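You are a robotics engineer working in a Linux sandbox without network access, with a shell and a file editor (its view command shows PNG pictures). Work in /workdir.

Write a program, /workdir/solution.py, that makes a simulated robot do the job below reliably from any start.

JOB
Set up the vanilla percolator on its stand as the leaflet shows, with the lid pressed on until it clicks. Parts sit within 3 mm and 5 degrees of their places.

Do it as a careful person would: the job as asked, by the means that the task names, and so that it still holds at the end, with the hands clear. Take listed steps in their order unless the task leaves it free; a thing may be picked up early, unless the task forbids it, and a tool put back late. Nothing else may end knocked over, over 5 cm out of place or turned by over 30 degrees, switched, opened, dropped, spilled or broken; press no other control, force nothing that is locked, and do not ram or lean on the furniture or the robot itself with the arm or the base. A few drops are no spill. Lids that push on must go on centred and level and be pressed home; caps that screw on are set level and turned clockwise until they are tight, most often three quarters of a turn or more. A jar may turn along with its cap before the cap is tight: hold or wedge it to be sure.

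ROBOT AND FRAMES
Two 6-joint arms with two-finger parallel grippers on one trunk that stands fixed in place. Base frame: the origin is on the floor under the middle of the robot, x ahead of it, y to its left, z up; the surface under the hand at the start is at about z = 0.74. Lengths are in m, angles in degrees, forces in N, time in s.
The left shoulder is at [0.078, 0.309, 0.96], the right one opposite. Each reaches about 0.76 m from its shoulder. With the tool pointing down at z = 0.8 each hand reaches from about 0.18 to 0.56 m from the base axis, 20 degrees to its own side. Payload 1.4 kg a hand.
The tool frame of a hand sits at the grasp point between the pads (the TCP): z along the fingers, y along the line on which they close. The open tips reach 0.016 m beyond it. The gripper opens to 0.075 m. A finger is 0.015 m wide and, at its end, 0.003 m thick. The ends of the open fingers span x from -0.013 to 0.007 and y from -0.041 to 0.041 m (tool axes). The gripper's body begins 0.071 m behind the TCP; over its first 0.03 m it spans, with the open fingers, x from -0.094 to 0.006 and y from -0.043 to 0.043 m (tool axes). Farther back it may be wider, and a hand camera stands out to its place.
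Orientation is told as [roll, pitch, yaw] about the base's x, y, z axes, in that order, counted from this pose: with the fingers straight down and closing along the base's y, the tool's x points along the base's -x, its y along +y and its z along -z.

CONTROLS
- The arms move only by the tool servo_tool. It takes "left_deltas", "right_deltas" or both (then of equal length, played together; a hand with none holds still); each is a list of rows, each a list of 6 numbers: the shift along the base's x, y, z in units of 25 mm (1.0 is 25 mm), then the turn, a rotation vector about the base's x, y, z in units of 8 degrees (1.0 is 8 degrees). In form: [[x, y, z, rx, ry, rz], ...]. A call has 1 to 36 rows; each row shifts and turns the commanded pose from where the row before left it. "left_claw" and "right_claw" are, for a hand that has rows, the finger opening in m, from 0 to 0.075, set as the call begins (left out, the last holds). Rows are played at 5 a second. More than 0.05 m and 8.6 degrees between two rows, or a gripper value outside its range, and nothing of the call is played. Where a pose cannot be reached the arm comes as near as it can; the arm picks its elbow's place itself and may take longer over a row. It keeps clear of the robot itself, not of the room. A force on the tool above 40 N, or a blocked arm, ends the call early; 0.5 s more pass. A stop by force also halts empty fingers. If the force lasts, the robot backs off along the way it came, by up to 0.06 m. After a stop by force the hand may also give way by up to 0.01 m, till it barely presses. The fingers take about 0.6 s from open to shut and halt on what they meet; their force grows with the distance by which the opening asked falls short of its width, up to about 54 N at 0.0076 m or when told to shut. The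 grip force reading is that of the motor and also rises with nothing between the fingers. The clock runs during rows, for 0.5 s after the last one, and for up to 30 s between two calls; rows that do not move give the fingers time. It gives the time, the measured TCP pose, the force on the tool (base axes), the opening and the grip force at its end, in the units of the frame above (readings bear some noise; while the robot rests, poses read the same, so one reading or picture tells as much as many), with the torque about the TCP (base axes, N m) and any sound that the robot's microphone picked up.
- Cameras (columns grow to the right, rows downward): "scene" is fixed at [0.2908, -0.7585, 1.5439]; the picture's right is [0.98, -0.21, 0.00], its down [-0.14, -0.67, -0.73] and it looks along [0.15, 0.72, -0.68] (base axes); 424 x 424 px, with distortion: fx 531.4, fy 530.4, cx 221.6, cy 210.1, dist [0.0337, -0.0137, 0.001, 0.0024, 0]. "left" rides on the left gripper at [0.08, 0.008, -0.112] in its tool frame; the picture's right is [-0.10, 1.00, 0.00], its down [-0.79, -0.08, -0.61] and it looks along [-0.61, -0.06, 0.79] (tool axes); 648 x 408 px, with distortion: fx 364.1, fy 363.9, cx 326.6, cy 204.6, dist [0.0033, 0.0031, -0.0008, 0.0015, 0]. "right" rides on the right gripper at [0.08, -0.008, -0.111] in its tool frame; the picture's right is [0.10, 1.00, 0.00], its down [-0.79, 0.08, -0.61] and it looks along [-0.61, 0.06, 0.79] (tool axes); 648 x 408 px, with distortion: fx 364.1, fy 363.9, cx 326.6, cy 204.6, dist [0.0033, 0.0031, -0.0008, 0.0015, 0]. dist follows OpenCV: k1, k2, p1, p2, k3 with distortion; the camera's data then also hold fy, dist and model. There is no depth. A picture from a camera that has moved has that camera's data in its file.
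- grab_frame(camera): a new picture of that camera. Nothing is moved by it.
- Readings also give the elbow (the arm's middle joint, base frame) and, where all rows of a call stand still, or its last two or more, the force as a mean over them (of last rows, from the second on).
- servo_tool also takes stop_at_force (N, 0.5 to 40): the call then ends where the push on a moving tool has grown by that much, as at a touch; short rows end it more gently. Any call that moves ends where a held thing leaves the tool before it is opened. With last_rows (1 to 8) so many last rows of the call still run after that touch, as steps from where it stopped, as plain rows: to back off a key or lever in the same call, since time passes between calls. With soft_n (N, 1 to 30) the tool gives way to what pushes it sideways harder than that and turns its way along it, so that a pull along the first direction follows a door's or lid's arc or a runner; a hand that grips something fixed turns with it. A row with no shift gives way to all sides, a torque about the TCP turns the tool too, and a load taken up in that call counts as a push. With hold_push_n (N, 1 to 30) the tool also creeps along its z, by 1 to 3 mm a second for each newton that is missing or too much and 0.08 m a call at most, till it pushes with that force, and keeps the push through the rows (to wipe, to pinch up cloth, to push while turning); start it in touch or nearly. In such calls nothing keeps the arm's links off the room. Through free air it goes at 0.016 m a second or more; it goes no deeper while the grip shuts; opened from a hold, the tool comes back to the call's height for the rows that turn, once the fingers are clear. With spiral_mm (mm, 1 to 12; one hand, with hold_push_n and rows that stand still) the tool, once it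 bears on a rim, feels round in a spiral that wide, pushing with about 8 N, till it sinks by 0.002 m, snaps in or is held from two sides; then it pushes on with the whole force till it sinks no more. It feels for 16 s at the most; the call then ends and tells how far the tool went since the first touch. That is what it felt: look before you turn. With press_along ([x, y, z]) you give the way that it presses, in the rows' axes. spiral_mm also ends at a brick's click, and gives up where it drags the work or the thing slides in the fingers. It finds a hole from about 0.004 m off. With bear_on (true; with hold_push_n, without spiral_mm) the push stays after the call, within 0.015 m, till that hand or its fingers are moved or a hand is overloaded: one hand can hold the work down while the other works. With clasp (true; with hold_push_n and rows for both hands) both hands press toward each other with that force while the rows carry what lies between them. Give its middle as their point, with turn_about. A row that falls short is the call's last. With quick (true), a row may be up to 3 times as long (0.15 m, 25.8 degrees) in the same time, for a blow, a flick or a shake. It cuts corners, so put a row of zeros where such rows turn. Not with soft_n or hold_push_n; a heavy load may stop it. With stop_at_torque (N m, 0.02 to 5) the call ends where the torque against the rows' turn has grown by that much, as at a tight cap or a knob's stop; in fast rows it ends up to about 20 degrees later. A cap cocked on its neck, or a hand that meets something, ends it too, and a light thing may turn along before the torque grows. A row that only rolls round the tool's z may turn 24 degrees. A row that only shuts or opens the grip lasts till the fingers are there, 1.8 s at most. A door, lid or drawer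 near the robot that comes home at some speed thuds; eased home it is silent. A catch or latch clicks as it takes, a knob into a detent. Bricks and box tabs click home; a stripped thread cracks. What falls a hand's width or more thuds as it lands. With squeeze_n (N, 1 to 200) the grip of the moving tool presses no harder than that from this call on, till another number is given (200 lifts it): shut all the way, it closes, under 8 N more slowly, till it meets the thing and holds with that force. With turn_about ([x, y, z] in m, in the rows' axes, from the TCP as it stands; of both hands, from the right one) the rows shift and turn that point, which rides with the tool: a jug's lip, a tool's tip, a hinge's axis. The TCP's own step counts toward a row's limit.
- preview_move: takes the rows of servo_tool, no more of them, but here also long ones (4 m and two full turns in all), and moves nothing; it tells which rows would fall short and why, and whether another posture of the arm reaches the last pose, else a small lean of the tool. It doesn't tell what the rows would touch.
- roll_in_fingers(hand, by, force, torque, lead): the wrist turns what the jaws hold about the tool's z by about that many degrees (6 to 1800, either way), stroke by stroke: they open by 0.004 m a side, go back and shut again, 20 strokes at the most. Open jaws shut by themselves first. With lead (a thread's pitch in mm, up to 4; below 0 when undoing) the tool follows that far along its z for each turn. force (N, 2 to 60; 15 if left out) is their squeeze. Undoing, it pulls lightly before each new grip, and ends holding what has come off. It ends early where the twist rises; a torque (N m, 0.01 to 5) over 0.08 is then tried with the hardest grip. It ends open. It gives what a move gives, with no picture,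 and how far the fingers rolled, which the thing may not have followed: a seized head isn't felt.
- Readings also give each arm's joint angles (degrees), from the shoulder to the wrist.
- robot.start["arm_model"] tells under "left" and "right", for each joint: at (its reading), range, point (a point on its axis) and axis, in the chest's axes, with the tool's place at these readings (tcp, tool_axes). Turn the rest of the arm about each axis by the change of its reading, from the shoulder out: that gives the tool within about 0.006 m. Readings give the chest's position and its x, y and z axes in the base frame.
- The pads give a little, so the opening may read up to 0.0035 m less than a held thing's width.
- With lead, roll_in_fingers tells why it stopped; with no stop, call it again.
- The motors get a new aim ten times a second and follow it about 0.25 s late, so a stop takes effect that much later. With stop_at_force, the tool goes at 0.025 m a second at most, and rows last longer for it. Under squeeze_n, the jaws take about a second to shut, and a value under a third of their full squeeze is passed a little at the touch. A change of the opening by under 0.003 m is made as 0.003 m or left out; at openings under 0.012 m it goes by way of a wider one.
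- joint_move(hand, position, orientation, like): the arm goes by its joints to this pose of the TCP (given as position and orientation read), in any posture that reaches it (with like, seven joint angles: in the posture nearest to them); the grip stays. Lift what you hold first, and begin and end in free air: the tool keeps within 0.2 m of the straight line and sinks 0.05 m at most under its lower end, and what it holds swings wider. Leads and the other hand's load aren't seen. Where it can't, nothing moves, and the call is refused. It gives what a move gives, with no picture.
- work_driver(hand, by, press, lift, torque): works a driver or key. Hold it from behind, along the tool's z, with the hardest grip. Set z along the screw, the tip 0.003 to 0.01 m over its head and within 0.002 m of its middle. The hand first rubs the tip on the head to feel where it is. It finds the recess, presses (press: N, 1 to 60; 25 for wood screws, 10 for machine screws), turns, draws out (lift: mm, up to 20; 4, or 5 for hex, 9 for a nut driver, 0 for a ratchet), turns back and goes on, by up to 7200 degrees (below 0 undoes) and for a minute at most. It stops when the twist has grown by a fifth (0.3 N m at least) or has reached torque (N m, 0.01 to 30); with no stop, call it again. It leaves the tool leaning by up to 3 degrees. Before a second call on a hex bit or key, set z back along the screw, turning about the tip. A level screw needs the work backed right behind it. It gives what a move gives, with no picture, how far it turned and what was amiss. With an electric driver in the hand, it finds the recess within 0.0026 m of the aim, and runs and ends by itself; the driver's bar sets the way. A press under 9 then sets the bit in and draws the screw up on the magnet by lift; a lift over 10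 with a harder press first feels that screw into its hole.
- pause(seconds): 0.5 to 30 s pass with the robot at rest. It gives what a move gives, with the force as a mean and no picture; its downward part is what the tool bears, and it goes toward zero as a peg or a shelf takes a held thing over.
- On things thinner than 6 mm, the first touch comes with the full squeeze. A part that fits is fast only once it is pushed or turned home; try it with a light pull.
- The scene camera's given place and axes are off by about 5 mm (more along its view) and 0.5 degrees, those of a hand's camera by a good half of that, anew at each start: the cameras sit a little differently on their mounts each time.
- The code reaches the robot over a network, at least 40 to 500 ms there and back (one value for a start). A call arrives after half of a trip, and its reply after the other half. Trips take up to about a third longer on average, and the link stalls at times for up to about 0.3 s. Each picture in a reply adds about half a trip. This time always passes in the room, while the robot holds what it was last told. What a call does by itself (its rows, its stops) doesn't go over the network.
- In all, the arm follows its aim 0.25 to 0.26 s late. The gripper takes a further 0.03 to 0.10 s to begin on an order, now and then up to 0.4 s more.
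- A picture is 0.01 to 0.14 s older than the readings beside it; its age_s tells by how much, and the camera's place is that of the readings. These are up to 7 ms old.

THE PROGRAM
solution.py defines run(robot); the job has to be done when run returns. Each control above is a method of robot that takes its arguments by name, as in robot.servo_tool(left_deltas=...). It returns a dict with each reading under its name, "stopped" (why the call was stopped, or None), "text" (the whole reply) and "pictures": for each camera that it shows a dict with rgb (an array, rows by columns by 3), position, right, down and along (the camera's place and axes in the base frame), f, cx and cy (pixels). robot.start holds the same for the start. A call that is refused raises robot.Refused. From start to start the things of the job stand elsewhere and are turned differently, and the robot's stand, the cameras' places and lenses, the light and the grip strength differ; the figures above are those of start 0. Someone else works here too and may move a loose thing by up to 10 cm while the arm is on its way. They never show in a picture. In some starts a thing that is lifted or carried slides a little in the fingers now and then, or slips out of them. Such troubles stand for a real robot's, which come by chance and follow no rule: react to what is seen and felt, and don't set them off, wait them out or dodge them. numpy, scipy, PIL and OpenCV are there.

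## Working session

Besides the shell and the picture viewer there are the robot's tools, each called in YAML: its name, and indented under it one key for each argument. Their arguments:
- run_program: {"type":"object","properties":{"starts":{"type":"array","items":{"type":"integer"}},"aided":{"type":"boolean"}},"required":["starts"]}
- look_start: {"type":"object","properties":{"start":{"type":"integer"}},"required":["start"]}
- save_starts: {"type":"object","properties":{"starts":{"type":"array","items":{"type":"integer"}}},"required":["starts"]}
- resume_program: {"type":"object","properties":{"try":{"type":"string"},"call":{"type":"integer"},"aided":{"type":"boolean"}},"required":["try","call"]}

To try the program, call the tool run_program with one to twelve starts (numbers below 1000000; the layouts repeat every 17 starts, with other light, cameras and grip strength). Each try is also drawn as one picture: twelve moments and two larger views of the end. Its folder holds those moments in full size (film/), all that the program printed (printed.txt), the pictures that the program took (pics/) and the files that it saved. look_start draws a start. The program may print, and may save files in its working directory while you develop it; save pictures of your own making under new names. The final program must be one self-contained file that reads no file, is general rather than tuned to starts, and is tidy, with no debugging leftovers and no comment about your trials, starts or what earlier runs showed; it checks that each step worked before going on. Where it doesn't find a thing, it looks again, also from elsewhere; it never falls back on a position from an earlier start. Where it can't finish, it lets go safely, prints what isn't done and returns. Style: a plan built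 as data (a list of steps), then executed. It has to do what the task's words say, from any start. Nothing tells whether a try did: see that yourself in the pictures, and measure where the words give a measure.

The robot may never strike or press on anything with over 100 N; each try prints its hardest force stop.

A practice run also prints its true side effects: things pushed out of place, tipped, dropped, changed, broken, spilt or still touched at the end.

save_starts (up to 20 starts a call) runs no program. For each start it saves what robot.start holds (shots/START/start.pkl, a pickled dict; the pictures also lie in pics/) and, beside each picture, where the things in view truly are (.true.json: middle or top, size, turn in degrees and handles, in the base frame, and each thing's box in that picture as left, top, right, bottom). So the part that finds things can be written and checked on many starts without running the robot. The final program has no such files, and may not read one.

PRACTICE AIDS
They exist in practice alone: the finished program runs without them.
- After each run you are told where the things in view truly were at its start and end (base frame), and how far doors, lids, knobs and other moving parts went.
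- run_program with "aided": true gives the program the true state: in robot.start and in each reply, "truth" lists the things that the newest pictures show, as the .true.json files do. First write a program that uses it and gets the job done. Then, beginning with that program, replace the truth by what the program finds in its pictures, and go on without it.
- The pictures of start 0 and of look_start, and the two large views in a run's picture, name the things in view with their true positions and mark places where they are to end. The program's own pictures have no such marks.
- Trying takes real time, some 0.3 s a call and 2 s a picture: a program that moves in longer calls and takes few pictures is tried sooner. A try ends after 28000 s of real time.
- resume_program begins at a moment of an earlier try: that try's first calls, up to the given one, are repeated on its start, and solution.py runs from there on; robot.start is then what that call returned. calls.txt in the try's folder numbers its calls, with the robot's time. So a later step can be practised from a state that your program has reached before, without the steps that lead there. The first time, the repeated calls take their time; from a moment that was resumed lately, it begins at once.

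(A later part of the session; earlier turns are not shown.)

```bash
cd /workdir; cat src/g_cell.py
```

```text
# ---------------------------------------------------------------- moving and looking

HORIZON = 30 * MM
TRAVEL_GAP = 16 * MM
JOINT_ROOM = 3 * DEG
UNSEEN_THINGS = Shape(box((-260, 190), (-440, 440), (-8, 88)))
TRUNK = Shape(box((-300, 125), (-450, 450), (600, 900)))


class Trouble(Exception):
    """A step went wrong in a way that a new attempt may mend."""


@dataclass
class Hold:
    """A part in a hand, with its pose in the tool's axes."""
    name: str
    grip: np.ndarray
    width: float = 0.0


def other(side):
    return SIDES[1 - SIDES.index(side)]


def tool_pose(position, tilt, heading):
    """A tool that leans forward from fingers-down by tilt, toward the heading."""
    lean = turn(np.multiply.outer(tilt, [0, -1, 0]))
    return frame(position, spin(heading)[..., :3, :3] @ lean @ FINGERS_DOWN)


def stride(poses):
    """The lengths of the steps between poses, with turns counted at a hand's length."""
    twists = twist_between(poses[:-1], poses[1:])
    return np.maximum(length(twists[:, :3]), 0.25 * length(twists[:, 3:]))


class Cell:
    """The robot, and what is known of the things around it."""

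    def __init__(self, robot):
        self.robot, self.reply, self.sounds = robot, robot.start, []
        self.chains = {side: Chain(robot.start, side) for side in SIDES}
        self.calibration = Calibration(self.chains, {
            side: inverse(self.reading(side)) @ camera_pose(robot.start["pictures"][side]) for side in SIDES})
        self.aims = {side: self.reading(side) for side in SIDES}
        self.trims = {side: np.zeros(6) for side in SIDES}
        self.holds = {side: None for side in SIDES}
        self.places, self.seated, self.trail, self.wary = {}, [], None, False
        self.finger_views = {side: [] for side in SIDES}

    # -- readings

    def reading(self, side):
        rotation = Rotation.from_euler("xyz", self.reply[side + "_orientation"], degrees=True).as_matrix()
        return frame(self.reply[side + "_position"], rotation @ FINGERS_DOWN)

    def tool(self, side):
        return self.calibration.tool(side, self.reading(side))

    def opening(self, side):
        return self.reply[side + "_grip_width"]

    def shoulder(self, side):
        return point_at(self.calibration.world_from_base(), self.chains[side].points[0])

    def posture(self, side, tools, rounds=3):
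        """Joint angles for tool poses in the world, and their room to the limits."""
        return self.chains[side].solve(self.calibration.reading_for(side, tools, rounds))

    def missing(self):
        held = [hold.name for hold in self.holds.values() if hold]
        return [name for name in SHAPES if name not in self.places and name not in held]

    def lose(self, name):
        """Forgets where a part is, but for a point at which to begin the search."""
        if name in self.places:
            self.trail = middle_of(name, self.places.pop(name))
        for side, hold in self.holds.items():
            if hold and hold.name == name:
                self.trail, self.holds[side] = origin(self.tool(side)), None

    @contextmanager
    def warily(self):
        """Keeps the hands above the height of anything that may have been moved."""
        self.wary = True
        try:
            yield
        finally:
            self.wary = False

    def things(self):
        """The shapes that stand on the bench, with their poses."""
        return [(FIXTURES, WORLD)] + [(SHAPES[name], pose) for name, pose in self.places.items()]

    # -- clearance

    def obstacles(self, without=()):
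        """Shapes with their poses and the extra distance to keep from each."""
        found = [(GROUND, WORLD, 0), (FIXTURES, WORLD, MM), (NEIGHBOURS, WORLD, 6 * MM),
                 (TRUNK, self.calibration.world_from_base(), 10 * MM)]
        found += [(SHAPES[name], pose, 2 * MM) for name, pose in self.places.items() if name not in without]
        return found + [(UNSEEN_THINGS, WORLD, 0)] * bool(self.wary or self.missing())

    def arm_balls(self, side, angles, tools):
        """Centres and radii of balls that enclose the arm; the first five cover its links."""
        chain = self.chains[side]
        joints = point_at(self.calibration.world_from_base() @ chain.links(angles), chain.points)
        elbow, wrist, swivel = joints[..., 2, :], joints[..., 3, :], joints[..., 4, :]
        links = np.stack([elbow + share * (wrist - elbow) for share in (0, 0.35, 0.7, 1)] + [swivel], -2)
        hand = np.array([(0, 0, -5, 50), (-20, 0, -45, 70), (-44, 45, -85, 62), (-44, -45, -85, 62),
                         (-44, 0, -160, 55), (40, 0, -122, 20), (84, 0, -117, 26)]) * MM
        return np.concatenate([links, apply(tools, hand[:, :3])], -2), np.r_[np.full(5, 0.05), hand[:, 3]]

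    def clearance(self, side, tools, opening, hold=None, without=(), angles=None, alone=False):
        """For each tool pose, the least distance of the arm and its load from everything else."""
        angles = self.posture(side, tools)[0] if angles is None else angles
        points, margins = hand_cloud(round(opening / MM))
        if hold:
            load = apply(hold.grip, SHAPES[hold.name].cloud[::2])
            points, margins = np.vstack([points, load]), np.r_[margins, np.zeros(len(load))]
        balls, radii = self.arm_balls(side, angles, tools)
        cloud = np.concatenate([apply(tools, points), balls[:, :5]], 1)
        margins, least = np.r_[margins, radii[:5]], np.full(len(tools), HORIZON)
        for shape, pose, keep in self.obstacles(without):
            near = length(cloud - point_at(pose, shape.middle)) < shape.radius + HORIZON + keep + margins
            gaps = np.full(near.shape, 1.0)
            needs = np.broadcast_to(margins + keep, near.shape)[near]
            gaps[near] = shape.distance(apply(inverse(pose), cloud[near]), HORIZON + needs) - needs
            least = np.minimum(least, gaps.min(1))
        if not alone:
            mate = other(side)
            others, sizes = self.arm_balls(mate, self.chains[mate].solve(self.reading(mate))[0], self.tool(mate))
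            gaps = length(balls[:, :, None] - others) - radii[:, None] - sizes
            least = np.minimum(least, gaps.min((1, 2)) - 10 * MM)
        return least

    # -- motion

    def play(self, side, aims, opening=None, **options):
        """Sends the arm through commanded poses."""
        aims = np.concatenate([[self.aims[side]], aims])
        turns = turn_vector(aims[1:, :3, :3] @ np.swapaxes(aims[:-1, :3, :3], 1, 2))
        rows = np.c_[np.diff(origin(aims), axis=0) / 0.025, turns / (8 * DEG)]
        if opening is not None:
            options[side + "_claw"] = float(np.clip(opening, 0, OPEN))
        for first in range(0, len(rows), 36):
            self.reply = self.robot.servo_tool(**{side + "_deltas": rows[first:first + 36].tolist()}, **options)
            self.sounds += [line for line in self.reply["text"].lower().splitlines() if "sound" in line]
            self.aims[side] = aims[min(first + 36, len(rows))]
            stopped = self.reply["stopped"] or any("out of reach" in key for key in self.reply)
            if stopped:
                self.aims[side], self.trims[side] = self.reading(side), np.zeros(6)
            for hand, hold in self.holds.items():
                if hold and self.opening(hand) < hold.width - 6 * MM:
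                    self.lose(hold.name)
                    raise Trouble(f"the {hold.name} slipped out of the fingers")
            if stopped:
                raise Trouble(f"the {side} hand was stopped")

    def aim_for(self, side, tool):
        """The command for a tool pose, with the correction that was found for the arm's lag."""
        reading, trim = self.calibration.reading_for(side, tool), self.trims[side]
        return frame(origin(reading) + trim[:3], turn(trim[3:]) @ reading[..., :3, :3])

    def glide(self, side, goal, step=8 * MM, rows=2, **options):
        """Moves the tool in a straight line."""
        ends = np.array([self.aims[side], self.aim_for(side, goal)])
        rows = max(rows, math.ceil(stride(ends)[0] / step))
        self.play(side, between(*ends, np.arange(1, rows + 1) / rows), **options)

    def miss(self, side, goal, point=(0, 0, 0)):
        """The shift of a point of the tool and the turn that are still missing, in the world's axes."""
        tool = self.tool(side)
        return np.r_[point_at(goal, point) - point_at(tool, point), turn_vector(goal[:3, :3] @ tool[:3, :3].T)]

    def trim(self, side, correction):
        limit = np.repeat([25 * MM, 4 * DEG], 3)
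        self.trims[side] = np.clip(self.trims[side] + correction, -limit, limit)

    def settle(self, side, goal, across=1.2 * MM, above=2 * MM, below=2 * MM, point=(0, 0, 0), tries=5):
        """Corrects the command till the readings say that a point of the tool is at its goal."""
        for _ in range(tries):
            miss = self.miss(side, goal, point)
            level = -above < miss[2] < below
            if length(miss[:2]) < across and level and length(miss[3:]) < 1.2 * DEG:
                return
            self.trim(side, self.miss(side, goal) * [0.8, 0.8, not level or miss[2] < 0, 0.7, 0.7, 0.7])
            self.glide(side, goal, rows=3)

    def grip(self, side, opening, **options):
        self.play(side, [self.aims[side]] * 4, opening, **options)
        return self.opening(side)

    def route(self, side, goal):
        """Joint angles along a free way to the goal, or None."""
        chain, hold, opening = self.chains[side], self.holds[side], self.opening(side)
        ends = np.array([self.tool(side), goal])
        (first, last), room = self.posture(side, ends)
        if room[1] < 0:
            return None
        end_gaps = np.minimum(self.clearance(side, ends, opening, hold) - MM, TRAVEL_GAP)

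        def shortfall(stops):
            counts = [2 + int(abs(b - a).max() / (2.5 * DEG)) for a, b in zip(stops, stops[1:])]
            angles = np.vstack([np.linspace(a, b, count) for a, b, count in zip(stops, stops[1:], counts)])
            tools = self.calibration.tool(side, chain.pose(angles))
            way = np.r_[0, np.cumsum(stride(tools))]
            ways = np.array([way, way[-1] - way])
            needed = np.maximum(end_gaps[:, None] + 0.15 * ways, np.minimum(end_gaps[:, None] + 0.6 * ways, 0))
            needed = np.minimum(needed.min(0), TRAVEL_GAP)
            return (needed - self.clearance(side, tools, opening, hold, angles=angles)).max(), angles

        def detours():
            yield []
            inward = unit((self.shoulder(side) - origin(ends)) * [1, 1, 0])
            low = origin(ends)[:, 2]
            for rise in np.arange(0, 0.22, 0.03):
                for pulls in [(0, 0), (0.05, 0), (0, 0.05), (0.05, 0.05), (0.12, 0.12)]:
                    lifts = np.outer(low.max() + rise - low, UP)
                    stops, room = self.posture(side, shifted(ends, lifts + inward * np.array(pulls)[:, None]))
                    if room.min() > JOINT_ROOM:
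                        yield list(stops)
            random = np.random.default_rng(0)
            for size in np.linspace(8, 35, 150) * DEG:
                stops = np.array([first, last]) + size * (random.normal(size=(2, 6)) * 0.6 - [0, 1, 0, 0, 0, 0])
                if (stops > chain.limits[:, 0] + JOINT_ROOM).all() and (stops < chain.limits[:, 1] - JOINT_ROOM).all() \
                        and chain.solve(chain.pose(stops))[1].min() > JOINT_ROOM:
                    yield list(stops)

        best = (7 * MM, None)
        for stops in detours():
            best = min(best, shortfall([first, *stops, last]), key=lambda found: found[0])
            if best[0] <= 0:
                break
        return best[1]

    def travel(self, side, goal, opening=None):
        """Takes the tool to a pose on a free way, starting and ending gently."""
        angles = self.route(side, goal)
        if angles is None:
            raise Trouble(f"the {side} hand has no free way")
        chain = self.chains[side]
        way = np.r_[0, np.cumsum(stride(chain.pose(angles)) + 1e-9)]
        step = 14 * MM if self.holds[side] else 22 * MM
        count = 3 + int(way[-1] / step)
        pace = np.minimum(np.minimum(np.arange(1, count + 1), np.arange(count, 0, -1)), 3)
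        marks = np.cumsum(pace) / pace.sum() * way[-1]
        aims = chain.pose(np.stack([np.interp(marks, way, column) for column in angles.T], 1))
        offset = twist_between(chain.pose(angles[0]), self.aims[side])
        aims = nudged(aims, np.outer(np.maximum(1 - np.arange(1, count + 1) / min(count, 8), 0), offset))
        self.trims[side] = np.zeros(6)
        self.play(side, np.concatenate([aims, aims[-1:]]), opening)

    def park(self, side):
        """Draws a hand back to its own side, above everything."""
        sense = 1 if side == "left" else -1
        goal = self.calibration.world_from_base() @ tool_pose([0.3, sense * 0.33, 0.96], 10 * DEG, 0)
        if length(origin(goal) - origin(self.tool(side))) > 0.02:
            self.travel(side, goal)

    # -- pictures

    def blockers(self, side):
        """What may stand between a hand's camera and the things that it looks at."""
        mate = other(side)
        held = [(SHAPES[hold.name], self.tool(hand) @ hold.grip) for hand, hold in self.holds.items() if hold]
        return [(hand_shape(round(self.opening(mate) / MM)), self.tool(mate))] + held + self.things()

    def look(self, side):
        """A new picture, placed in the world by the arm's readings and by what it shows of the rig."""
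        calibration, opening = self.calibration, self.opening(side)
        picture = self.robot.grab_frame(camera=side)["pictures"][side]
        if not self.holds[side] and opening > 0.06 and len(self.finger_views[side]) < 4:
            self.finger_views[side].append((picture, opening))
            pictures, openings = zip(*self.finger_views[side])
            calibration.tools[side] = sight_fingers([View(item) for item in pictures], openings,
                                                    inverse(calibration.mounts[side])).pose
        view = View(picture)
        reading = view.reading @ inverse(calibration.mounts[side])
        view.side, view.hand = side, (hand_shape(round(opening / MM)), calibration.tools[side])
        view.blockers = self.blockers(side)
        view.pose, view.doubt = calibration.expect(side, reading)
        fit = sight_rig(view)
        if fit:
            calibration.learn(side, reading, fit.cameras[0], fit.knowledge[0])
            view.pose = fit.cameras[0]
            view.doubt = np.linalg.inv(np.linalg.inv(view.doubt) + fit.knowledge[0]) + spread(0.1, 0.02)
        view.placed = bool(fit) or len(calibration.records[side]) > 2
        view.cached.clear()
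        return view

    def vantage(self, side, point, distance, elevation, apart=(), subject=None, heading=None, pull=1):
        """A free tool pose from which the camera sees a point, preferably not along the given directions."""
        outward = point - self.shoulder(side)
        outward = math.atan2(outward[1], outward[0])
        heading = outward if heading is None else heading
        headings, elevations, distances = (grid.ravel() for grid in np.meshgrid(
            outward + np.arange(-100, 101, 12.5) * DEG, elevation + np.arange(-24, 25, 8) * DEG,
            distance * np.array([0.85, 1, 1.2, 1.45])))
        rays = rotate(spin(headings), np.c_[np.cos(elevations), 0 * elevations, -np.sin(elevations)])
        mount = inverse(self.calibration.tools[side])
        lean = angle_between(axis_of(mount), UP)
        tools = tool_pose([0, 0, 0], 102 * DEG - elevations - lean, headings)
        tools = shifted(tools, point - rays * distances[:, None] - origin(tools @ mount))
        angles, room = self.posture(side, tools)
        costs = pull * (wrapped(headings - heading) / (70 * DEG)) ** 2 + ((elevations - elevation) / (22 * DEG)) ** 2 \
            + (np.log(distances / distance) / 0.3) ** 2 + 9 * (room < JOINT_ROOM) * 100
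        for direction in apart:
            costs += 4 * np.maximum(0, 1 - angle_between(rays, direction) / (55 * DEG))
        order = np.argsort(costs)[:(room > JOINT_ROOM).sum()]
        found = []
        for batch in np.array_split(order, 1 + len(order) // 25):
            gaps = self.clearance(side, tools[batch], self.opening(side), self.holds[side], angles=angles[batch]) \
                if len(batch) else np.zeros(0)
            found += list(batch[gaps > TRAVEL_GAP])
            if len(found) >= (30 if subject else 1):
                break
        if not found:
            return None
        if subject:
            shape, pose, blockers = subject
            for index in found:
                eye = origin(tools[index] @ mount)
                points = apply(pose, shape.edges(point_at(inverse(pose), eye))[0][::3])
                hidden = np.any([solid.hides(apply(inverse(place), points), point_at(inverse(place), eye))
                                 for solid, place in blockers], 0)
                costs[index] += 8 * hidden.mean()
        return tools[min(found, key=lambda index: costs[index])]
```

```bash
cd /workdir; cat src/j_work.py src/k_run.py; cat dev/x4.py dev/log.py dev/rec.py
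```

```text
# ---------------------------------------------------------------- handling the parts

SQUEEZE = 30
HOVER = 14 * MM


@dataclass(frozen=True)
class Step:
    """A part to be put in its place. Heights are in mm."""
    part: str
    onto: str | None = None  # the part on whose axis it sits; None: the stand
    height: float = 0  # of its seat over the origin of that part
    clear: float = 0  # over the seat, where it first comes near something
    gates: tuple = ()  # over the seat, where it has to enter a narrow opening
    drop: float = 0  # over the seat, where the fingers have to let go
    clicks: bool = False

    def seat(self, cell):
        if self.onto in cell.seated:
            return cell.places[self.onto] @ frame(UP * self.height * MM)
        below = next((step.seat(cell) for step in PLAN if step.part == self.onto), WORLD)
        return below @ frame(UP * self.height * MM)

    def stances(self, cell):
        seat = frame(origin(self.seat(cell)) + UP * self.drop * MM)
        return Stances(cell, self.part, seat, (self.clear - self.drop) * MM + HOVER, loose)


def track(name, pose, doubt, views):
    """The fit of a part that ought to be near a pose, with a wider search if it is not."""
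    fit = align(SHAPES[name], pose, doubt, views, [4, 4, 2.5, 2.5, 1.5, 1, 1])
    if fit.quality < 0.55:
        def judge(twists, reach):
            return weigh(name, nudged(pose, twists), views, reach)

        for twist in likely_twists(9 * doubt, judge, (20, 12, 9, 6, 3), 600, 3):
            rival = align(SHAPES[name], pose, 9 * doubt, views, [4, 2.5, 2.5, 1.5, 1, 1],
                          (nudged(pose, twist), [view.pose for view in views]))
            if rival.quality > fit.quality + 0.05 and rival.matched.sum() > 0.8 * fit.matched.sum():
                fit = rival
    return fit


def sight_load(cell, side, views):
    """Measures how a part sits in the fingers, and returns how far its origin was from where it seemed."""
    hold, tool = cell.holds[side], cell.tool(side)
    carry = np.kron(np.eye(2), hold.grip[:3, :3].T)
    carry[:3, 3:] = -hold.grip[:3, :3].T @ skew(origin(hold.grip))
    fit = track(hold.name, tool @ hold.grip, carry @ spread([2, 1, 2], [1.5, 4, 1.5]) @ carry.T, views)
    if fit.quality > 0.4 and fit.matched.sum() > 25:
        hold.grip = inverse(tool) @ fit.pose
    return fit


def sight_rest(cell, name, views):
    """Measures a part that rests; it counts as lost if the views do not show it there."""
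    fit = track(name, cell.places[name], about_middle(name, 1.5, 2), views)
    if fit.shown.sum() > 40 and fit.quality < 0.38:
        cell.lose(name)
        raise Trouble(f"the {name} is not where it was")
    shift = length(middle_of(name, fit.pose) - middle_of(name, cell.places[name]))
    cell.places[name] = fit.pose
    return shift


def take(cell, move):
    """Grips a part and lifts it."""
    side, name, width = move.side, move.hold.name, move.hold.width

    def grasp(share=0):
        return shifted(cell.places[name] @ inverse(move.hold.grip), share * move.way_in)

    ahead = -grasp()[:3, 0] + axis_of(grasp())
    views = [look_at(cell, side, middle_of(name, cell.places[name]), 0.25, 58 * DEG,
                     heading=math.atan2(ahead[1], ahead[0]))]
    views = [view for view in views if view]
    for view in views:
        review(cell, view)
        if sight_rest(cell, name, views) > 6 * MM:
            raise Trouble(f"the {name} has shifted")
    cell.travel(side, grasp(1), wide(width))
    cell.settle(side, grasp(1), 3 * MM, 4 * MM, 3 * MM)
    try:
        for share in (0.3, 0):
            views.append(cell.look(side))
            review(cell, views[-1])
            pose = cell.places[name]
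            if sight_rest(cell, name, views[-1:]) > 5 * MM:
                raise Trouble(f"the {name} has shifted")
            cell.places[name] = refit(name, pose, views).pose
            cell.glide(side, grasp(share), 5 * MM, 3)
            cell.settle(side, grasp(share), 1.5 * MM, (1.2 + 6 * share) * MM, 2 * MM)
        if not width - 4.5 * MM < cell.grip(side, 0, squeeze_n=SQUEEZE) < width + 2.5 * MM:
            cell.grip(side, wide(width))
            raise Trouble(f"the fingers missed the {name}")
    except Trouble:
        cell.glide(side, shifted(cell.tool(side), move.way_in))
        raise
    cell.holds[side] = Hold(name, inverse(cell.tool(side)) @ cell.places.pop(name), width)
    cell.glide(side, shifted(cell.tool(side), UP * (LIFT + 6 * MM)), 4 * MM)
    sight_load(cell, side, [cell.look(side)])


def post_observer(cell, side, name, pose):
    """Brings the free hand's camera to where it sees a held part from the side. Tells whether it is there."""
    mate, point = other(side), point_at(pose, [0, 0, 10 * MM])
    own = unit((point - origin(cell.calibration.camera(side, cell.reading(side)))) * [1, 1, 0])
    across = np.cross(UP, own) * np.sign(dot(np.cross(UP, own), point - cell.shoulder(mate)))
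    blockers = [(shape, place) for shape, place in cell.blockers(mate) if shape is not SHAPES[name]]
    tool = cell.vantage(mate, point, 0.26, 28 * DEG, subject=(SHAPES[name], pose, blockers),
                        heading=math.atan2(across[1], across[0]), pull=2)
    if tool is None or cell.route(mate, tool) is None:
        return False
    cell.travel(mate, tool)
    return True


class Descent:
    """A held part on its way down to its seat."""

    def __init__(self, cell, move, step, seat):
        self.cell, self.side, self.step, self.seat = cell, move.side, step, seat
        self.rotation, self.way_out, self.eyes = move.goal[:3, :3], move.way_out, [move.side]

    def goal(self, height):
        """The tool's pose with the part that far over its seat."""
        seat = self.seat()
        aim = min(height, max(self.step.gates, default=0) * MM)
        position = point_at(seat, UP * aim) + UP * (height - aim)
        return frame(position, self.rotation) @ inverse(self.cell.holds[self.side].grip)

    def tip(self):
        return origin(self.cell.holds[self.side].grip)

    def height(self):
        return point_at(self.cell.tool(self.side), self.tip())[2] - origin(self.seat())[2]

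    def views(self):
        """Fresh views, placed by the part on which this one is to sit."""
        cell, onto = self.cell, self.step.onto
        views = [cell.look(side) for side in self.eyes]
        if onto:
            fit = track(onto, cell.places[onto], about_middle(onto, 0.8, 1), views)
            if fit.quality > 0.45:
                cell.places[onto] = fit.pose
                for view, camera in zip(views, fit.cameras):
                    view.pose, view.doubt = camera, spread(0.1, 0.02)
        return views

    def hover(self, height, across):
        self.cell.glide(self.side, self.goal(height), 4 * MM, 3)
        self.cell.settle(self.side, self.goal(height), across, 1.5 * MM, 2.5 * MM, self.tip())

    def sink(self, height):
        """Goes down to a height, easing the part past a rim that it meets. Tells whether it got there."""
        cell, side, goal = self.cell, self.side, self.goal(height)
        floor = max(height, self.step.drop * MM)
        cell.glide(side, goal, 3 * MM, 3)
        for nudge in range(6):
            miss = cell.miss(side, goal, self.tip())
            if self.height() < floor + (2.2 * MM if floor > height else 2.8 * MM):
                cell.trim(side, miss * [0.5, 0.5, 0.7, 0, 0, 0])
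                return True
            stir = rotate(spin(2.4 * nudge), [0.5 * MM * nudge, 0, 0])
            cell.trim(side, np.r_[1.3 * miss[:2], -0.8 * MM, 0, 0, 0])
            cell.glide(side, shifted(goal, stir), rows=3)
        return False

    def lower(self, bottom):
        """Takes the part from over its place down to a height, measuring before each opening."""
        cell, step = self.cell, self.step
        stops = [self.height()] + [(gate + off) * MM for gate in step.gates for off in (4, -4.5)]
        stops = [stop for stop in stops if stop > bottom + 2 * MM] + [bottom]
        for top, low in zip(stops, stops[1:]):
            if any(abs(low - (gate + 4) * MM) < 1e-6 for gate in step.gates):
                for height in np.linspace(top, low, 1 + math.ceil(abs(top - low) / (15 * MM)))[1:-1]:
                    self.sink(height)
                self.hover(low, 1.5 * MM)
                sight_load(cell, self.side, self.views())
                cell.settle(self.side, self.goal(low), 0.7 * MM, 1.5 * MM, 3 * MM, self.tip(), 4)
            else:
                for height in np.linspace(top, low, 1 + math.ceil(abs(top - low) / (15 * MM)))[1:]:
                    if not self.sink(height):
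                        return False
        return True

    def run(self):
        cell, side, step = self.cell, self.side, self.step
        top = step.clear * MM + HOVER
        cell.park(other(side))
        cell.travel(side, self.goal(top))
        cell.settle(side, self.goal(top), 3 * MM, 5 * MM, 3 * MM, self.tip())
        if step.gates and post_observer(cell, side, step.part, cell.tool(side) @ cell.holds[side].grip):
            self.eyes.append(other(side))
        for _ in range(4):
            sight_load(cell, side, self.views())
            self.hover(top - 5 * MM, 1.5 * MM)
            if self.lower((step.drop - 1) * MM):
                return
            cell.trims[side][2] += 5 * MM
            cell.glide(side, self.goal(top + 6 * MM), 4 * MM)
        raise Trouble(f"the {step.part} does not go in")

    def let_go(self):
        cell, side, hold = self.cell, self.side, self.cell.holds[self.side]
        tool = cell.tool(side)
        cell.places[hold.name], cell.holds[side] = shifted(tool @ hold.grip, -UP * self.height()), None
        cell.trim(side, -cell.miss(side, self.cell.calibration.tool(side, cell.aims[side])) * 0)
        cell.grip(side, loose(hold.width))
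        cell.glide(side, shifted(tool, self.way_out), 5 * MM)


def assemble(cell, step):
    name = step.part
    move = best_move(Stances(cell, name, cell.places[name]), step.stances(cell))
    if move is None:
        raise Trouble(f"no hand can bring the {name} to its place")
    take(cell, move)
    descent = Descent(cell, move, step, lambda: step.seat(cell))
    descent.run()
    descent.let_go()
    sight_rest(cell, name, descent.views())
    cell.seated.append(name)
# ---------------------------------------------------------------- the job

PLAN = [Step("beaker", None, 16.3, clear=4.5, gates=(4.5,)),
        Step("plate", None, 85.2, clear=18, gates=(18,)),
        Step("body", "plate", -20, clear=30, gates=(10,)),
        Step("sieve", "body", 33, clear=57, gates=(57,)),
        Step("basket", "sieve", 4, clear=78, gates=(78, 53), drop=6),
        Step("disc", "sieve", 68, clear=14, gates=(14,)),
        Step("lid", "body", 80, clear=35, gates=(10,), clicks=True)]
def run(robot):
    robot=Recorder(robot); c=Cell(robot); CELL[0]=c
    try:
        search(c)
        for step in PLAN:
            for k in range(2):
                try:
                    log('=====',step.part)
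                    if c.missing(): search(c,c.trail)
                    assemble(c,step); break
                except Trouble as t:
                    print(step.part,t)
                    if any(c.holds.values()) or k: raise
    except Exception:
        log(traceback.format_exc()); print(traceback.format_exc()[-300:])
    print(c.seated,c.sounds,round(time.time()-_T0),round(time.process_time()))
_log=open('log.txt','w'); _T0=time.time()
def log(*a):
    _log.write(' '.join(str(x) for x in a)+'\n'); _log.flush()
def mm(v,k=1): return np.array2string(np.asarray(v)*1e3,precision=k,suppress_small=True,floatmode='fixed',separator=' ').replace('  ',' ')
def pose_txt(p): return '%s tilt %.1f'%(mm(origin(p)),tilt_of(p)/DEG)
def wrap(owner,name,after):
    f=owner[name] if isinstance(owner,dict) else getattr(owner,name)
    def g(*a,**k):
        r=f(*a,**k); after(r,*a,**k); return r
    owner.__setitem__(name,g) if isinstance(owner,dict) else setattr(owner,name,g)
G=globals(); CELL=[None]
def _play(self,side,aims,opening=None,_f=Cell.play,**o):
    CELL[0]=self; who=sys._getframe(1).f_code.co_name; who=who if who!='glide' else sys._getframe(2).f_code.co_name
    try: _f(self,side,aims,opening,**o)
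    finally:
        r=self.reply; h=self.holds[side]; T=self.tool(side); extra=[l for l in r['text'].splitlines() if ':' in l and not l.startswith(('left_','right_','time','chest'))]
        log('#%d t%.0f %s %s n%d'%(self.robot.n,r['time'],side[0],who,len(aims)),(h.name+' '+pose_txt(T@h.grip)) if h else mm(origin(T)),'lag',mm(origin(self.reading(side))-origin(self.aims[side])),'F',r[side+'_wrist_force'],'w%.1f'%(self.opening(side)*1e3),'STOP '+str(r['stopped']) if r['stopped'] else '',*extra)
Cell.play=_play
_fits=open('fits.pkl','wb')
def _track(fit,name,pose,doubt,views):
    who=sys._getframe(2).f_code.co_name
    log('  #%d %s %s q%.2f m%s/%s'%(CELL[0].robot.n,who,name,fit.quality,fit.matched.round().astype(int),fit.shown),pose_txt(fit.pose),'moved',mm(origin(fit.pose)-origin(pose)),'%.1fdeg'%(angle_between(axis_of(pose),axis_of(fit.pose))/DEG),'sd',mm(np.sqrt(np.diag(fit.doubt))[:3]),truth_txt(name,fit.pose))
    pickle.dump((CELL[0].robot.n,who,name,fit.pose,fit.cameras,[dict(v.__dict__,cached={},explained=[],rgb=cv2.imencode('.jpg',v.rgb,[1,95])[1],hand=(round(CELL[0].opening(v.side)/MM),v.hand[1]),blockers=[(key_of(s),p) for s,p in v.blockers]) for v in views]),_fits); _fits.flush()
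def key_of(s):
    for k,v in SHAPES.items():
        if v is s: return k
    return 'FIXTURES' if s is FIXTURES else next(k for k in range(80) if hand_shape(k) is s)
NAMES={'beaker':'receiving beaker','plate':'bridge plate','body':'percolator body','sieve':'stemmed sieve','basket':'vanilla basket','disc':'spreader disc','lid':'percolator lid'}
STAND_AT=[None]
def truth_txt(name,pose):
    R=CELL[0].robot; t=R.truth.get(NAMES[name])
    if STAND_AT[0] is None and 'bridge plate' in R.truth: c=R.truth['bridge plate']['centre']; STAND_AT[0]=np.array([c[0]-.08,c[1]-.2,.748])
    if not t or t['call']<R.n-1 or STAND_AT[0] is None: return ''
    return 'ERR '+mm(middle_of(name,pose)-(np.array(t['centre'])-STAND_AT[0]))+' truetilt %s'%t['tilt']
wrap(G,'track',_track)
wrap(G,'best_move',lambda m,a,b,*x:x or log('move',a.name,m and '%s a%.0f cost %.1f'%(m.side,angle_between(axis_of(inverse(m.hold.grip)),-UP)/DEG,m.cost)))
wrap(G,'identify',lambda h,cell,views:log('identify',len(views),'missing',cell.missing(),'hints',[mm(x,0) for x in h],{k:pose_txt(p) for k,p in cell.places.items() if k not in cell.seated}))
def _tr(self,*a): Exception.__init__(self,*a); log('TROUBLE',*a)
Trouble.__init__=_tr
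import pickle,time,sys,traceback
class Recorder:
    "logs every reply, so that a try can be replayed offline"
    def __init__(s,robot):
        s.r=robot; s.start=robot.start; s.Refused=robot.Refused; s.f=open('rec.pkl','wb'); s.put('start',{},robot.start); s.n=0; s.truth={}; s.note(robot.start)
    def put(s,name,k,r): pickle.dump((name,k,r),s.f); s.f.flush()
    def note(s,r):
        for t in r.get('truth') or []: s.truth[t['name']]=dict(t,call=s.n)
    def __getattr__(s,name):
        def call(**k):
            s.n+=1; r=getattr(s.r,name)(**k); s.put(name,k,r); s.note(r); return r
        return call
```

```bash
cd /workdir; cat src/h_search.py src/i_plan.py
```

```text
# ---------------------------------------------------------------- keeping track of the parts

SEARCH_ORDER = ("plate", "basket", "disc", "lid", "sieve", "body", "beaker")
# Where the left hand looks to see its half of the bench (x, y, distance in mm; elevation in degrees).
LOOKOUTS = [(0, 0, 360, 48), (-140, 110, 290, 70), (-140, 320, 290, 70), (-30, 230, 310, 55),
            (60, 330, 310, 48), (90, 70, 300, 45)]
CLEAR, DIM = 0.53, 0.36


def look_at(cell, side, point, distance, elevation, **options):
    """A view of a point from well above the things on the bench, or None."""
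    cell.park(other(side))
    with cell.warily():
        tool = cell.vantage(side, point, distance, elevation, **options)
        if tool is None or cell.route(side, tool) is None:
            return None
        cell.travel(side, tool, OPEN)
    view = cell.look(side)
    return view if view.placed else None


def sides_near(cell, point):
    return sorted(SIDES, key=lambda side: length(point - cell.shoulder(side)))


def bearing(view, point):
    return unit(point - origin(view.pose))


def identify(cell, views):
    """Enters the missing parts that the views show clearly, and returns points where others may be."""
    hints = []
    for name in [name for name in SEARCH_ORDER if name in cell.missing()]:
        for view in views:
            for shape, pose in [(RIG, WORLD)] + cell.things()[1:]:
                view.explain(shape, pose)
        fit = spot(name, views, cell.things())
        if fit and fit.quality > CLEAR and fit.matched.sum() > 70 and (fit.cover > 0.3).sum() > 1:
            cell.places[name] = fit.pose
        elif fit and fit.quality > DIM:
            hints.append(middle_of(name, fit.pose))
    for view in views:
        view.cached.clear()
    return hints


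def look_round(cell, point, views, count):
    """Adds views of a point, from other directions than the views so far."""
    for side in [sides_near(cell, point)[0]] * count + sides_near(cell, point)[1:]:
        apart = [bearing(view, point) for view in views if len(facing("disc", frame(point), [view]))]
        view = look_at(cell, side, point, 0.28, 58 * DEG, apart=apart[-3:]) if count else None
        if view:
            views.append(view)
            count -= 1


def search(cell, near=None):
    """Looks for all missing parts: first round a point, if one is given, then all over the bench."""
    for attempt in range(3):
        views = []
        if near is not None and attempt == 0:
            look_round(cell, near * [1, 1, 0] + UP * 0.02, views, 2)
        else:
            for side, sense in (("right", -1), ("left", 1)):
                for x, y, distance, elevation in LOOKOUTS:
                    point = np.array([x, sense * y, 15]) * MM
                    apart = [bearing(view, point) for view in views[-1:]] * (attempt == 2)
                    views.append(look_at(cell, side, point, distance * MM, elevation * DEG, apart=apart))
            views = [view for view in views if view]
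        for hint in identify(cell, views) + [None]:
            if not cell.missing():
                return
            if hint is not None:
                look_round(cell, hint, views, 2)
                identify(cell, views[-2:] + facing("disc", frame(hint), views[:-2])[:2])
    raise Trouble(f"cannot find the {' and the '.join(cell.missing())}")


def refit(name, pose, views, shift=2.0, angle=3.0):
    widths = [8, 6, 4, 4, 2.5, 1.5, 1, 1] if shift > 2.5 else [4, 2.5, 2.5, 1.5, 1, 1]
    return align(SHAPES[name], pose, about_middle(name, shift, angle), views, widths)


def review(cell, view):
    """Raises Trouble if the view shows that a loose part is no longer where it was."""
    for name in [name for name in cell.places if name not in cell.seated]:
        if facing(name, cell.places[name], [view]):
            fit = refit(name, cell.places[name], [view])
            if fit.cover[0] > 0.55 and fit.shown[0] > 40 and fit.quality < 0.3:
                cell.lose(name)
    if cell.missing():
        raise Trouble(f"the {cell.missing()[0]} has been moved")


def check_ends(cell):
    """Looks along the axis of a lying basket to tell its filled end from its bottom."""
    pose, views = cell.places["basket"], []
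    middle = middle_of("basket", pose)
    for side in sides_near(cell, middle):
        along = axis_of(pose) * np.sign(dot(axis_of(pose), middle - cell.shoulder(side)))
        for sense in (1, -1):
            view = look_at(cell, side, middle, 0.25, 42 * DEG, heading=math.atan2(*(sense * along)[1::-1]), pull=6)
            if view:
                review(cell, view)
                views.append(view)
                pose = refit("basket", pose, views).pose
                ways = pose, end_over_end("basket", pose)
                matches = [colour_match("basket", way, views) for way in ways]
                cell.places["basket"] = ways[np.argmax(matches)]
                if abs(matches[0] - matches[1]) > 0.2:
                    return
# ---------------------------------------------------------------- planning grips

# Where the parts may be gripped: the wall's radius, the height of the fingers' lowest corner,
# the point of the tool's z axis that lies on the part's axis (all in mm), and a cost.
GRIPS = {"beaker": [(24.2, 34, 7, 0), (24.2, 42, 8, 0.4), (24, 22, 7, 0.4)],
         "plate": [(27.9, -2.5, 9, 0)],
         "body": [(26, 80.8, 10, 0), (26, 50, 8, 0.5), (26, 36, 7, 0.5)],
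         "sieve": [(5.9, 63, 9, 0), (5.9, 68, 10, 0.5), (5.9, 40, 10, 1)],
         "basket": [(22, 50, 9, 0), (22, 53, 9, 0.6), (22, 24, 7, 1)],
         "disc": [(12, 4.7, 10, 0)],
         "lid": [(29.4, 22, 7, 0), (29.4, 30, 8, 0.4), (29.4, 10, 7, 0.4)]}
PLATE_HEADINGS = np.array([-107, -90, -73, 73, 90, 107]) * DEG
SPINS = spin(np.arange(36) * 10 * DEG)
APPROACH = 45 * MM
LIFT = 30 * MM
COST_LIMIT = 14


@dataclass
class Move:
    """A way for one hand to take a part up and to set it down."""
    side: str
    hold: Hold
    goal: np.ndarray
    way_in: np.ndarray  # from the grip to where the hand waits before it
    way_out: np.ndarray  # from the goal to where the hand is clear of the part
    cost: float


@cache
def grasps(name):
    """Tool poses in the part's axes, with the width between the pads and a cost."""
    shape, found = SHAPES[name], []
    for radius, low, reach, cost in GRIPS[name]:
        for lean in np.arange(-165, 181, 7.5) * DEG:
            height = low + (16 - reach) * math.cos(lean) + 5 * abs(math.sin(lean))
            for heading in [0] if shape.turned else PLATE_HEADINGS:
                tool = tool_pose(UP * height * MM, lean, heading) @ frame(-UP * reach * MM)
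                points, margins = hand_cloud(round(2 * radius + 1))
                gaps = shape.distance(apply(tool, points), HORIZON + margins) - margins * (margins > 4 * MM)
                if gaps.min() > -0.2 * MM:
                    found.append((tool, 2 * radius * MM, cost + min(((lean - 38 * DEG) / (35 * DEG)) ** 2, 1.5)))
    return [np.array(column) for column in zip(*found)]


def spins_of(name):
    return SPINS if SHAPES[name].turned else SPINS[::18]


def wide(width):
    """The opening with which the fingers go round a part."""
    return min(OPEN, 1.25 * width + 10 * MM)


def loose(width):
    """The opening with which they leave it."""
    return min(OPEN, width + 14 * MM)


def backed(tools, distance):
    return shifted(tools, -distance * axis_of(tools))


def reach_cost(cell, side, tools, rise):
    """How awkward it is to have the tool at these poses, to lift it from there and to back it away."""
    costs = np.full(tools.shape[:-2], np.inf)
    camera = point_at(tools, [84 * MM, 0, -117 * MM])
    likely = (axis_of(tools)[..., 2] < 0.15) & (camera[..., 2] > 10 * MM)
    likely[likely] = cell.posture(side, tools[likely], 0)[1] > -8 * DEG
    if likely.any():
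        tools = tools[likely]
        angles, room = cell.posture(side, np.array([tools, shifted(tools, UP * rise), backed(tools, APPROACH)]), 1)
        room = room.min(0)
        costs[likely] = np.where(room > JOINT_ROOM, (np.maximum(0, 14 * DEG - room) / (7 * DEG)) ** 2
                                 + ((angles[0, :, 4] - 90 * DEG) / (60 * DEG)) ** 2
                                 + (angles[0, :, 5] / (150 * DEG)) ** 2, np.inf)
    return costs


def best_stance(cell, side, name, tools, costs, opening):
    """Of some tool poses round a part, the best free one: its cost, its index and the way out from it."""
    best, order = (np.inf, None, None), np.argsort(costs)[:np.isfinite(costs).sum()]
    for batch in np.array_split(order, 1 + len(order) // 4):
        for upward in (0, 1):
            if len(batch) == 0 or costs[batch[0]] + 0.2 * upward > best[0]:
                break
            ways = APPROACH * unit(upward * UP - (1 - 0.8 * upward) * axis_of(tools[batch]))
            poses = np.concatenate([shifted(tools[batch], share * ways) for share in (0, 0.4, 1)])
            gaps = cell.clearance(side, poses, opening, without=[name], alone=True,
                                  angles=cell.posture(side, poses, 1)[0]).reshape(3, -1) - [[0], [MM], [3 * MM]]
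            totals = costs[batch] + 0.2 * upward + np.where(gaps.min(0) > 0.3 * MM, 0, np.inf) \
                + ((np.maximum(0, 9 * MM - gaps) / (6 * MM)) ** 2).sum(0)
            index = totals.argmin()
            best = min(best, (totals[index], batch[index], ways[index]), key=lambda found: found[0])
    return best


class Stances:
    """The ways in which the hands can stand round a part at a pose, worked out as they are asked for."""

    def __init__(self, cell, name, pose, rise=LIFT, opening=wide):
        self.cell, self.name, self.pose, self.opening, self.known = cell, name, pose, opening, {}
        self.tools = pose @ spins_of(name) @ grasps(name)[0][:, None]
        self.costs = {side: reach_cost(cell, side, self.tools, rise) for side in SIDES}

    def bound(self, side):
        """Per grasp, a cost that its best stance does not fall below."""
        return self.costs[side].min(1)

    def best(self, side, grasp):
        if (side, grasp) not in self.known:
            self.known[side, grasp] = best_stance(self.cell, side, self.name, self.tools[grasp], self.costs[side][grasp],
                                                  self.opening(grasps(self.name)[1][grasp]))
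        return self.known[side, grasp]


def best_move(start, end, limit=COST_LIMIT):
    """The best move between two sets of stances, or None."""
    _, widths, costs = grasps(start.name)
    bounds = sorted((bound, side, grasp) for side in SIDES
                    for grasp, bound in enumerate(costs + start.bound(side) + end.bound(side)))
    best = None
    for bound, side, grasp in bounds:
        if bound >= limit:
            break
        first, taken, way_in = start.best(side, grasp)
        second, left, way_out = end.best(side, grasp) if first < limit else (np.inf, None, None)
        if costs[grasp] + first + second < limit:
            limit = costs[grasp] + first + second
            grip = inverse(start.tools[grasp, taken]) @ start.pose
            best = Move(side, Hold(start.name, grip, widths[grasp]), end.tools[grasp, left] @ grip,
                        way_in, way_out, limit)
    return best


def free_rests(cell, name, tilts):
    """Poses in which a part could rest on flat, free ground; the handiest first."""
    pose, found = cell.places[name], []
    places = np.mgrid[-220:101:40, -280:281:40].reshape(2, -1).T * MM
    places = places[(places[:, 0] < -90 * MM) | (abs(places[:, 1]) > 150 * MM)]
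    others = [(shape, place) for shape, place in cell.things() if shape is not SHAPES[name]]
    others += [(Shape(PEDESTAL, *RAILS), WORLD), (NEIGHBOURS, WORLD)]
    for tilt in tilts:
        headings = np.arange(0, 360, 30 if tilt or not SHAPES[name].turned else 360) * DEG
        for rest in resting_poses(name, tilt, places, headings).reshape(-1, 4, 4):
            cloud = apply(rest, SHAPES[name].cloud[::4])
            room = min(shape.distance(apply(inverse(place), cloud), 60 * MM).min() for shape, place in others)
            if np.ptp(ground_level(cloud)) < 1.5 * MM and room > 25 * MM:
                middle = middle_of(name, rest)
                found.append((length(middle - middle_of(name, pose)) + 0.5 * length(middle - [-0.08, 0, 0])
                              + 0.08 * angle_between(axis_of(rest), [1, 0, 0]) - 3 * room + tilt * MM, rest))
    return [rest for _, rest in sorted(found, key=lambda item: item[0])]


def best_relay(cell, start, end):
    """A move to a place from which the part can better be taken on, or None."""
    name, tilt = start.name, tilt_of(start.pose) / DEG
    tilts = [rest for rest in RESTING_TILTS[name] if rest == 0 or 60 < rest < min(tilt + 30, 120)]
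    rests = free_rests(cell, name, tilts)
    best, fallback, limit = None, None, 2 * COST_LIMIT
    for tried, rest in enumerate(rests[:30] + rests[30::max(1, len(rests) // 60)]):
        between_stops = Stances(cell, name, rest)
        first = best_move(start, between_stops, min(limit, COST_LIMIT))
        second = first and best_move(between_stops, end, min(limit - first.cost, COST_LIMIT))
        if second:
            best, limit = first, first.cost + second.cost
        elif first and not fallback and angle_between(axis_of(rest), axis_of(start.pose)) > 50 * DEG:
            fallback = first
        if best and limit < 4 + 0.25 * tried:
            break
    return best or fallback
```

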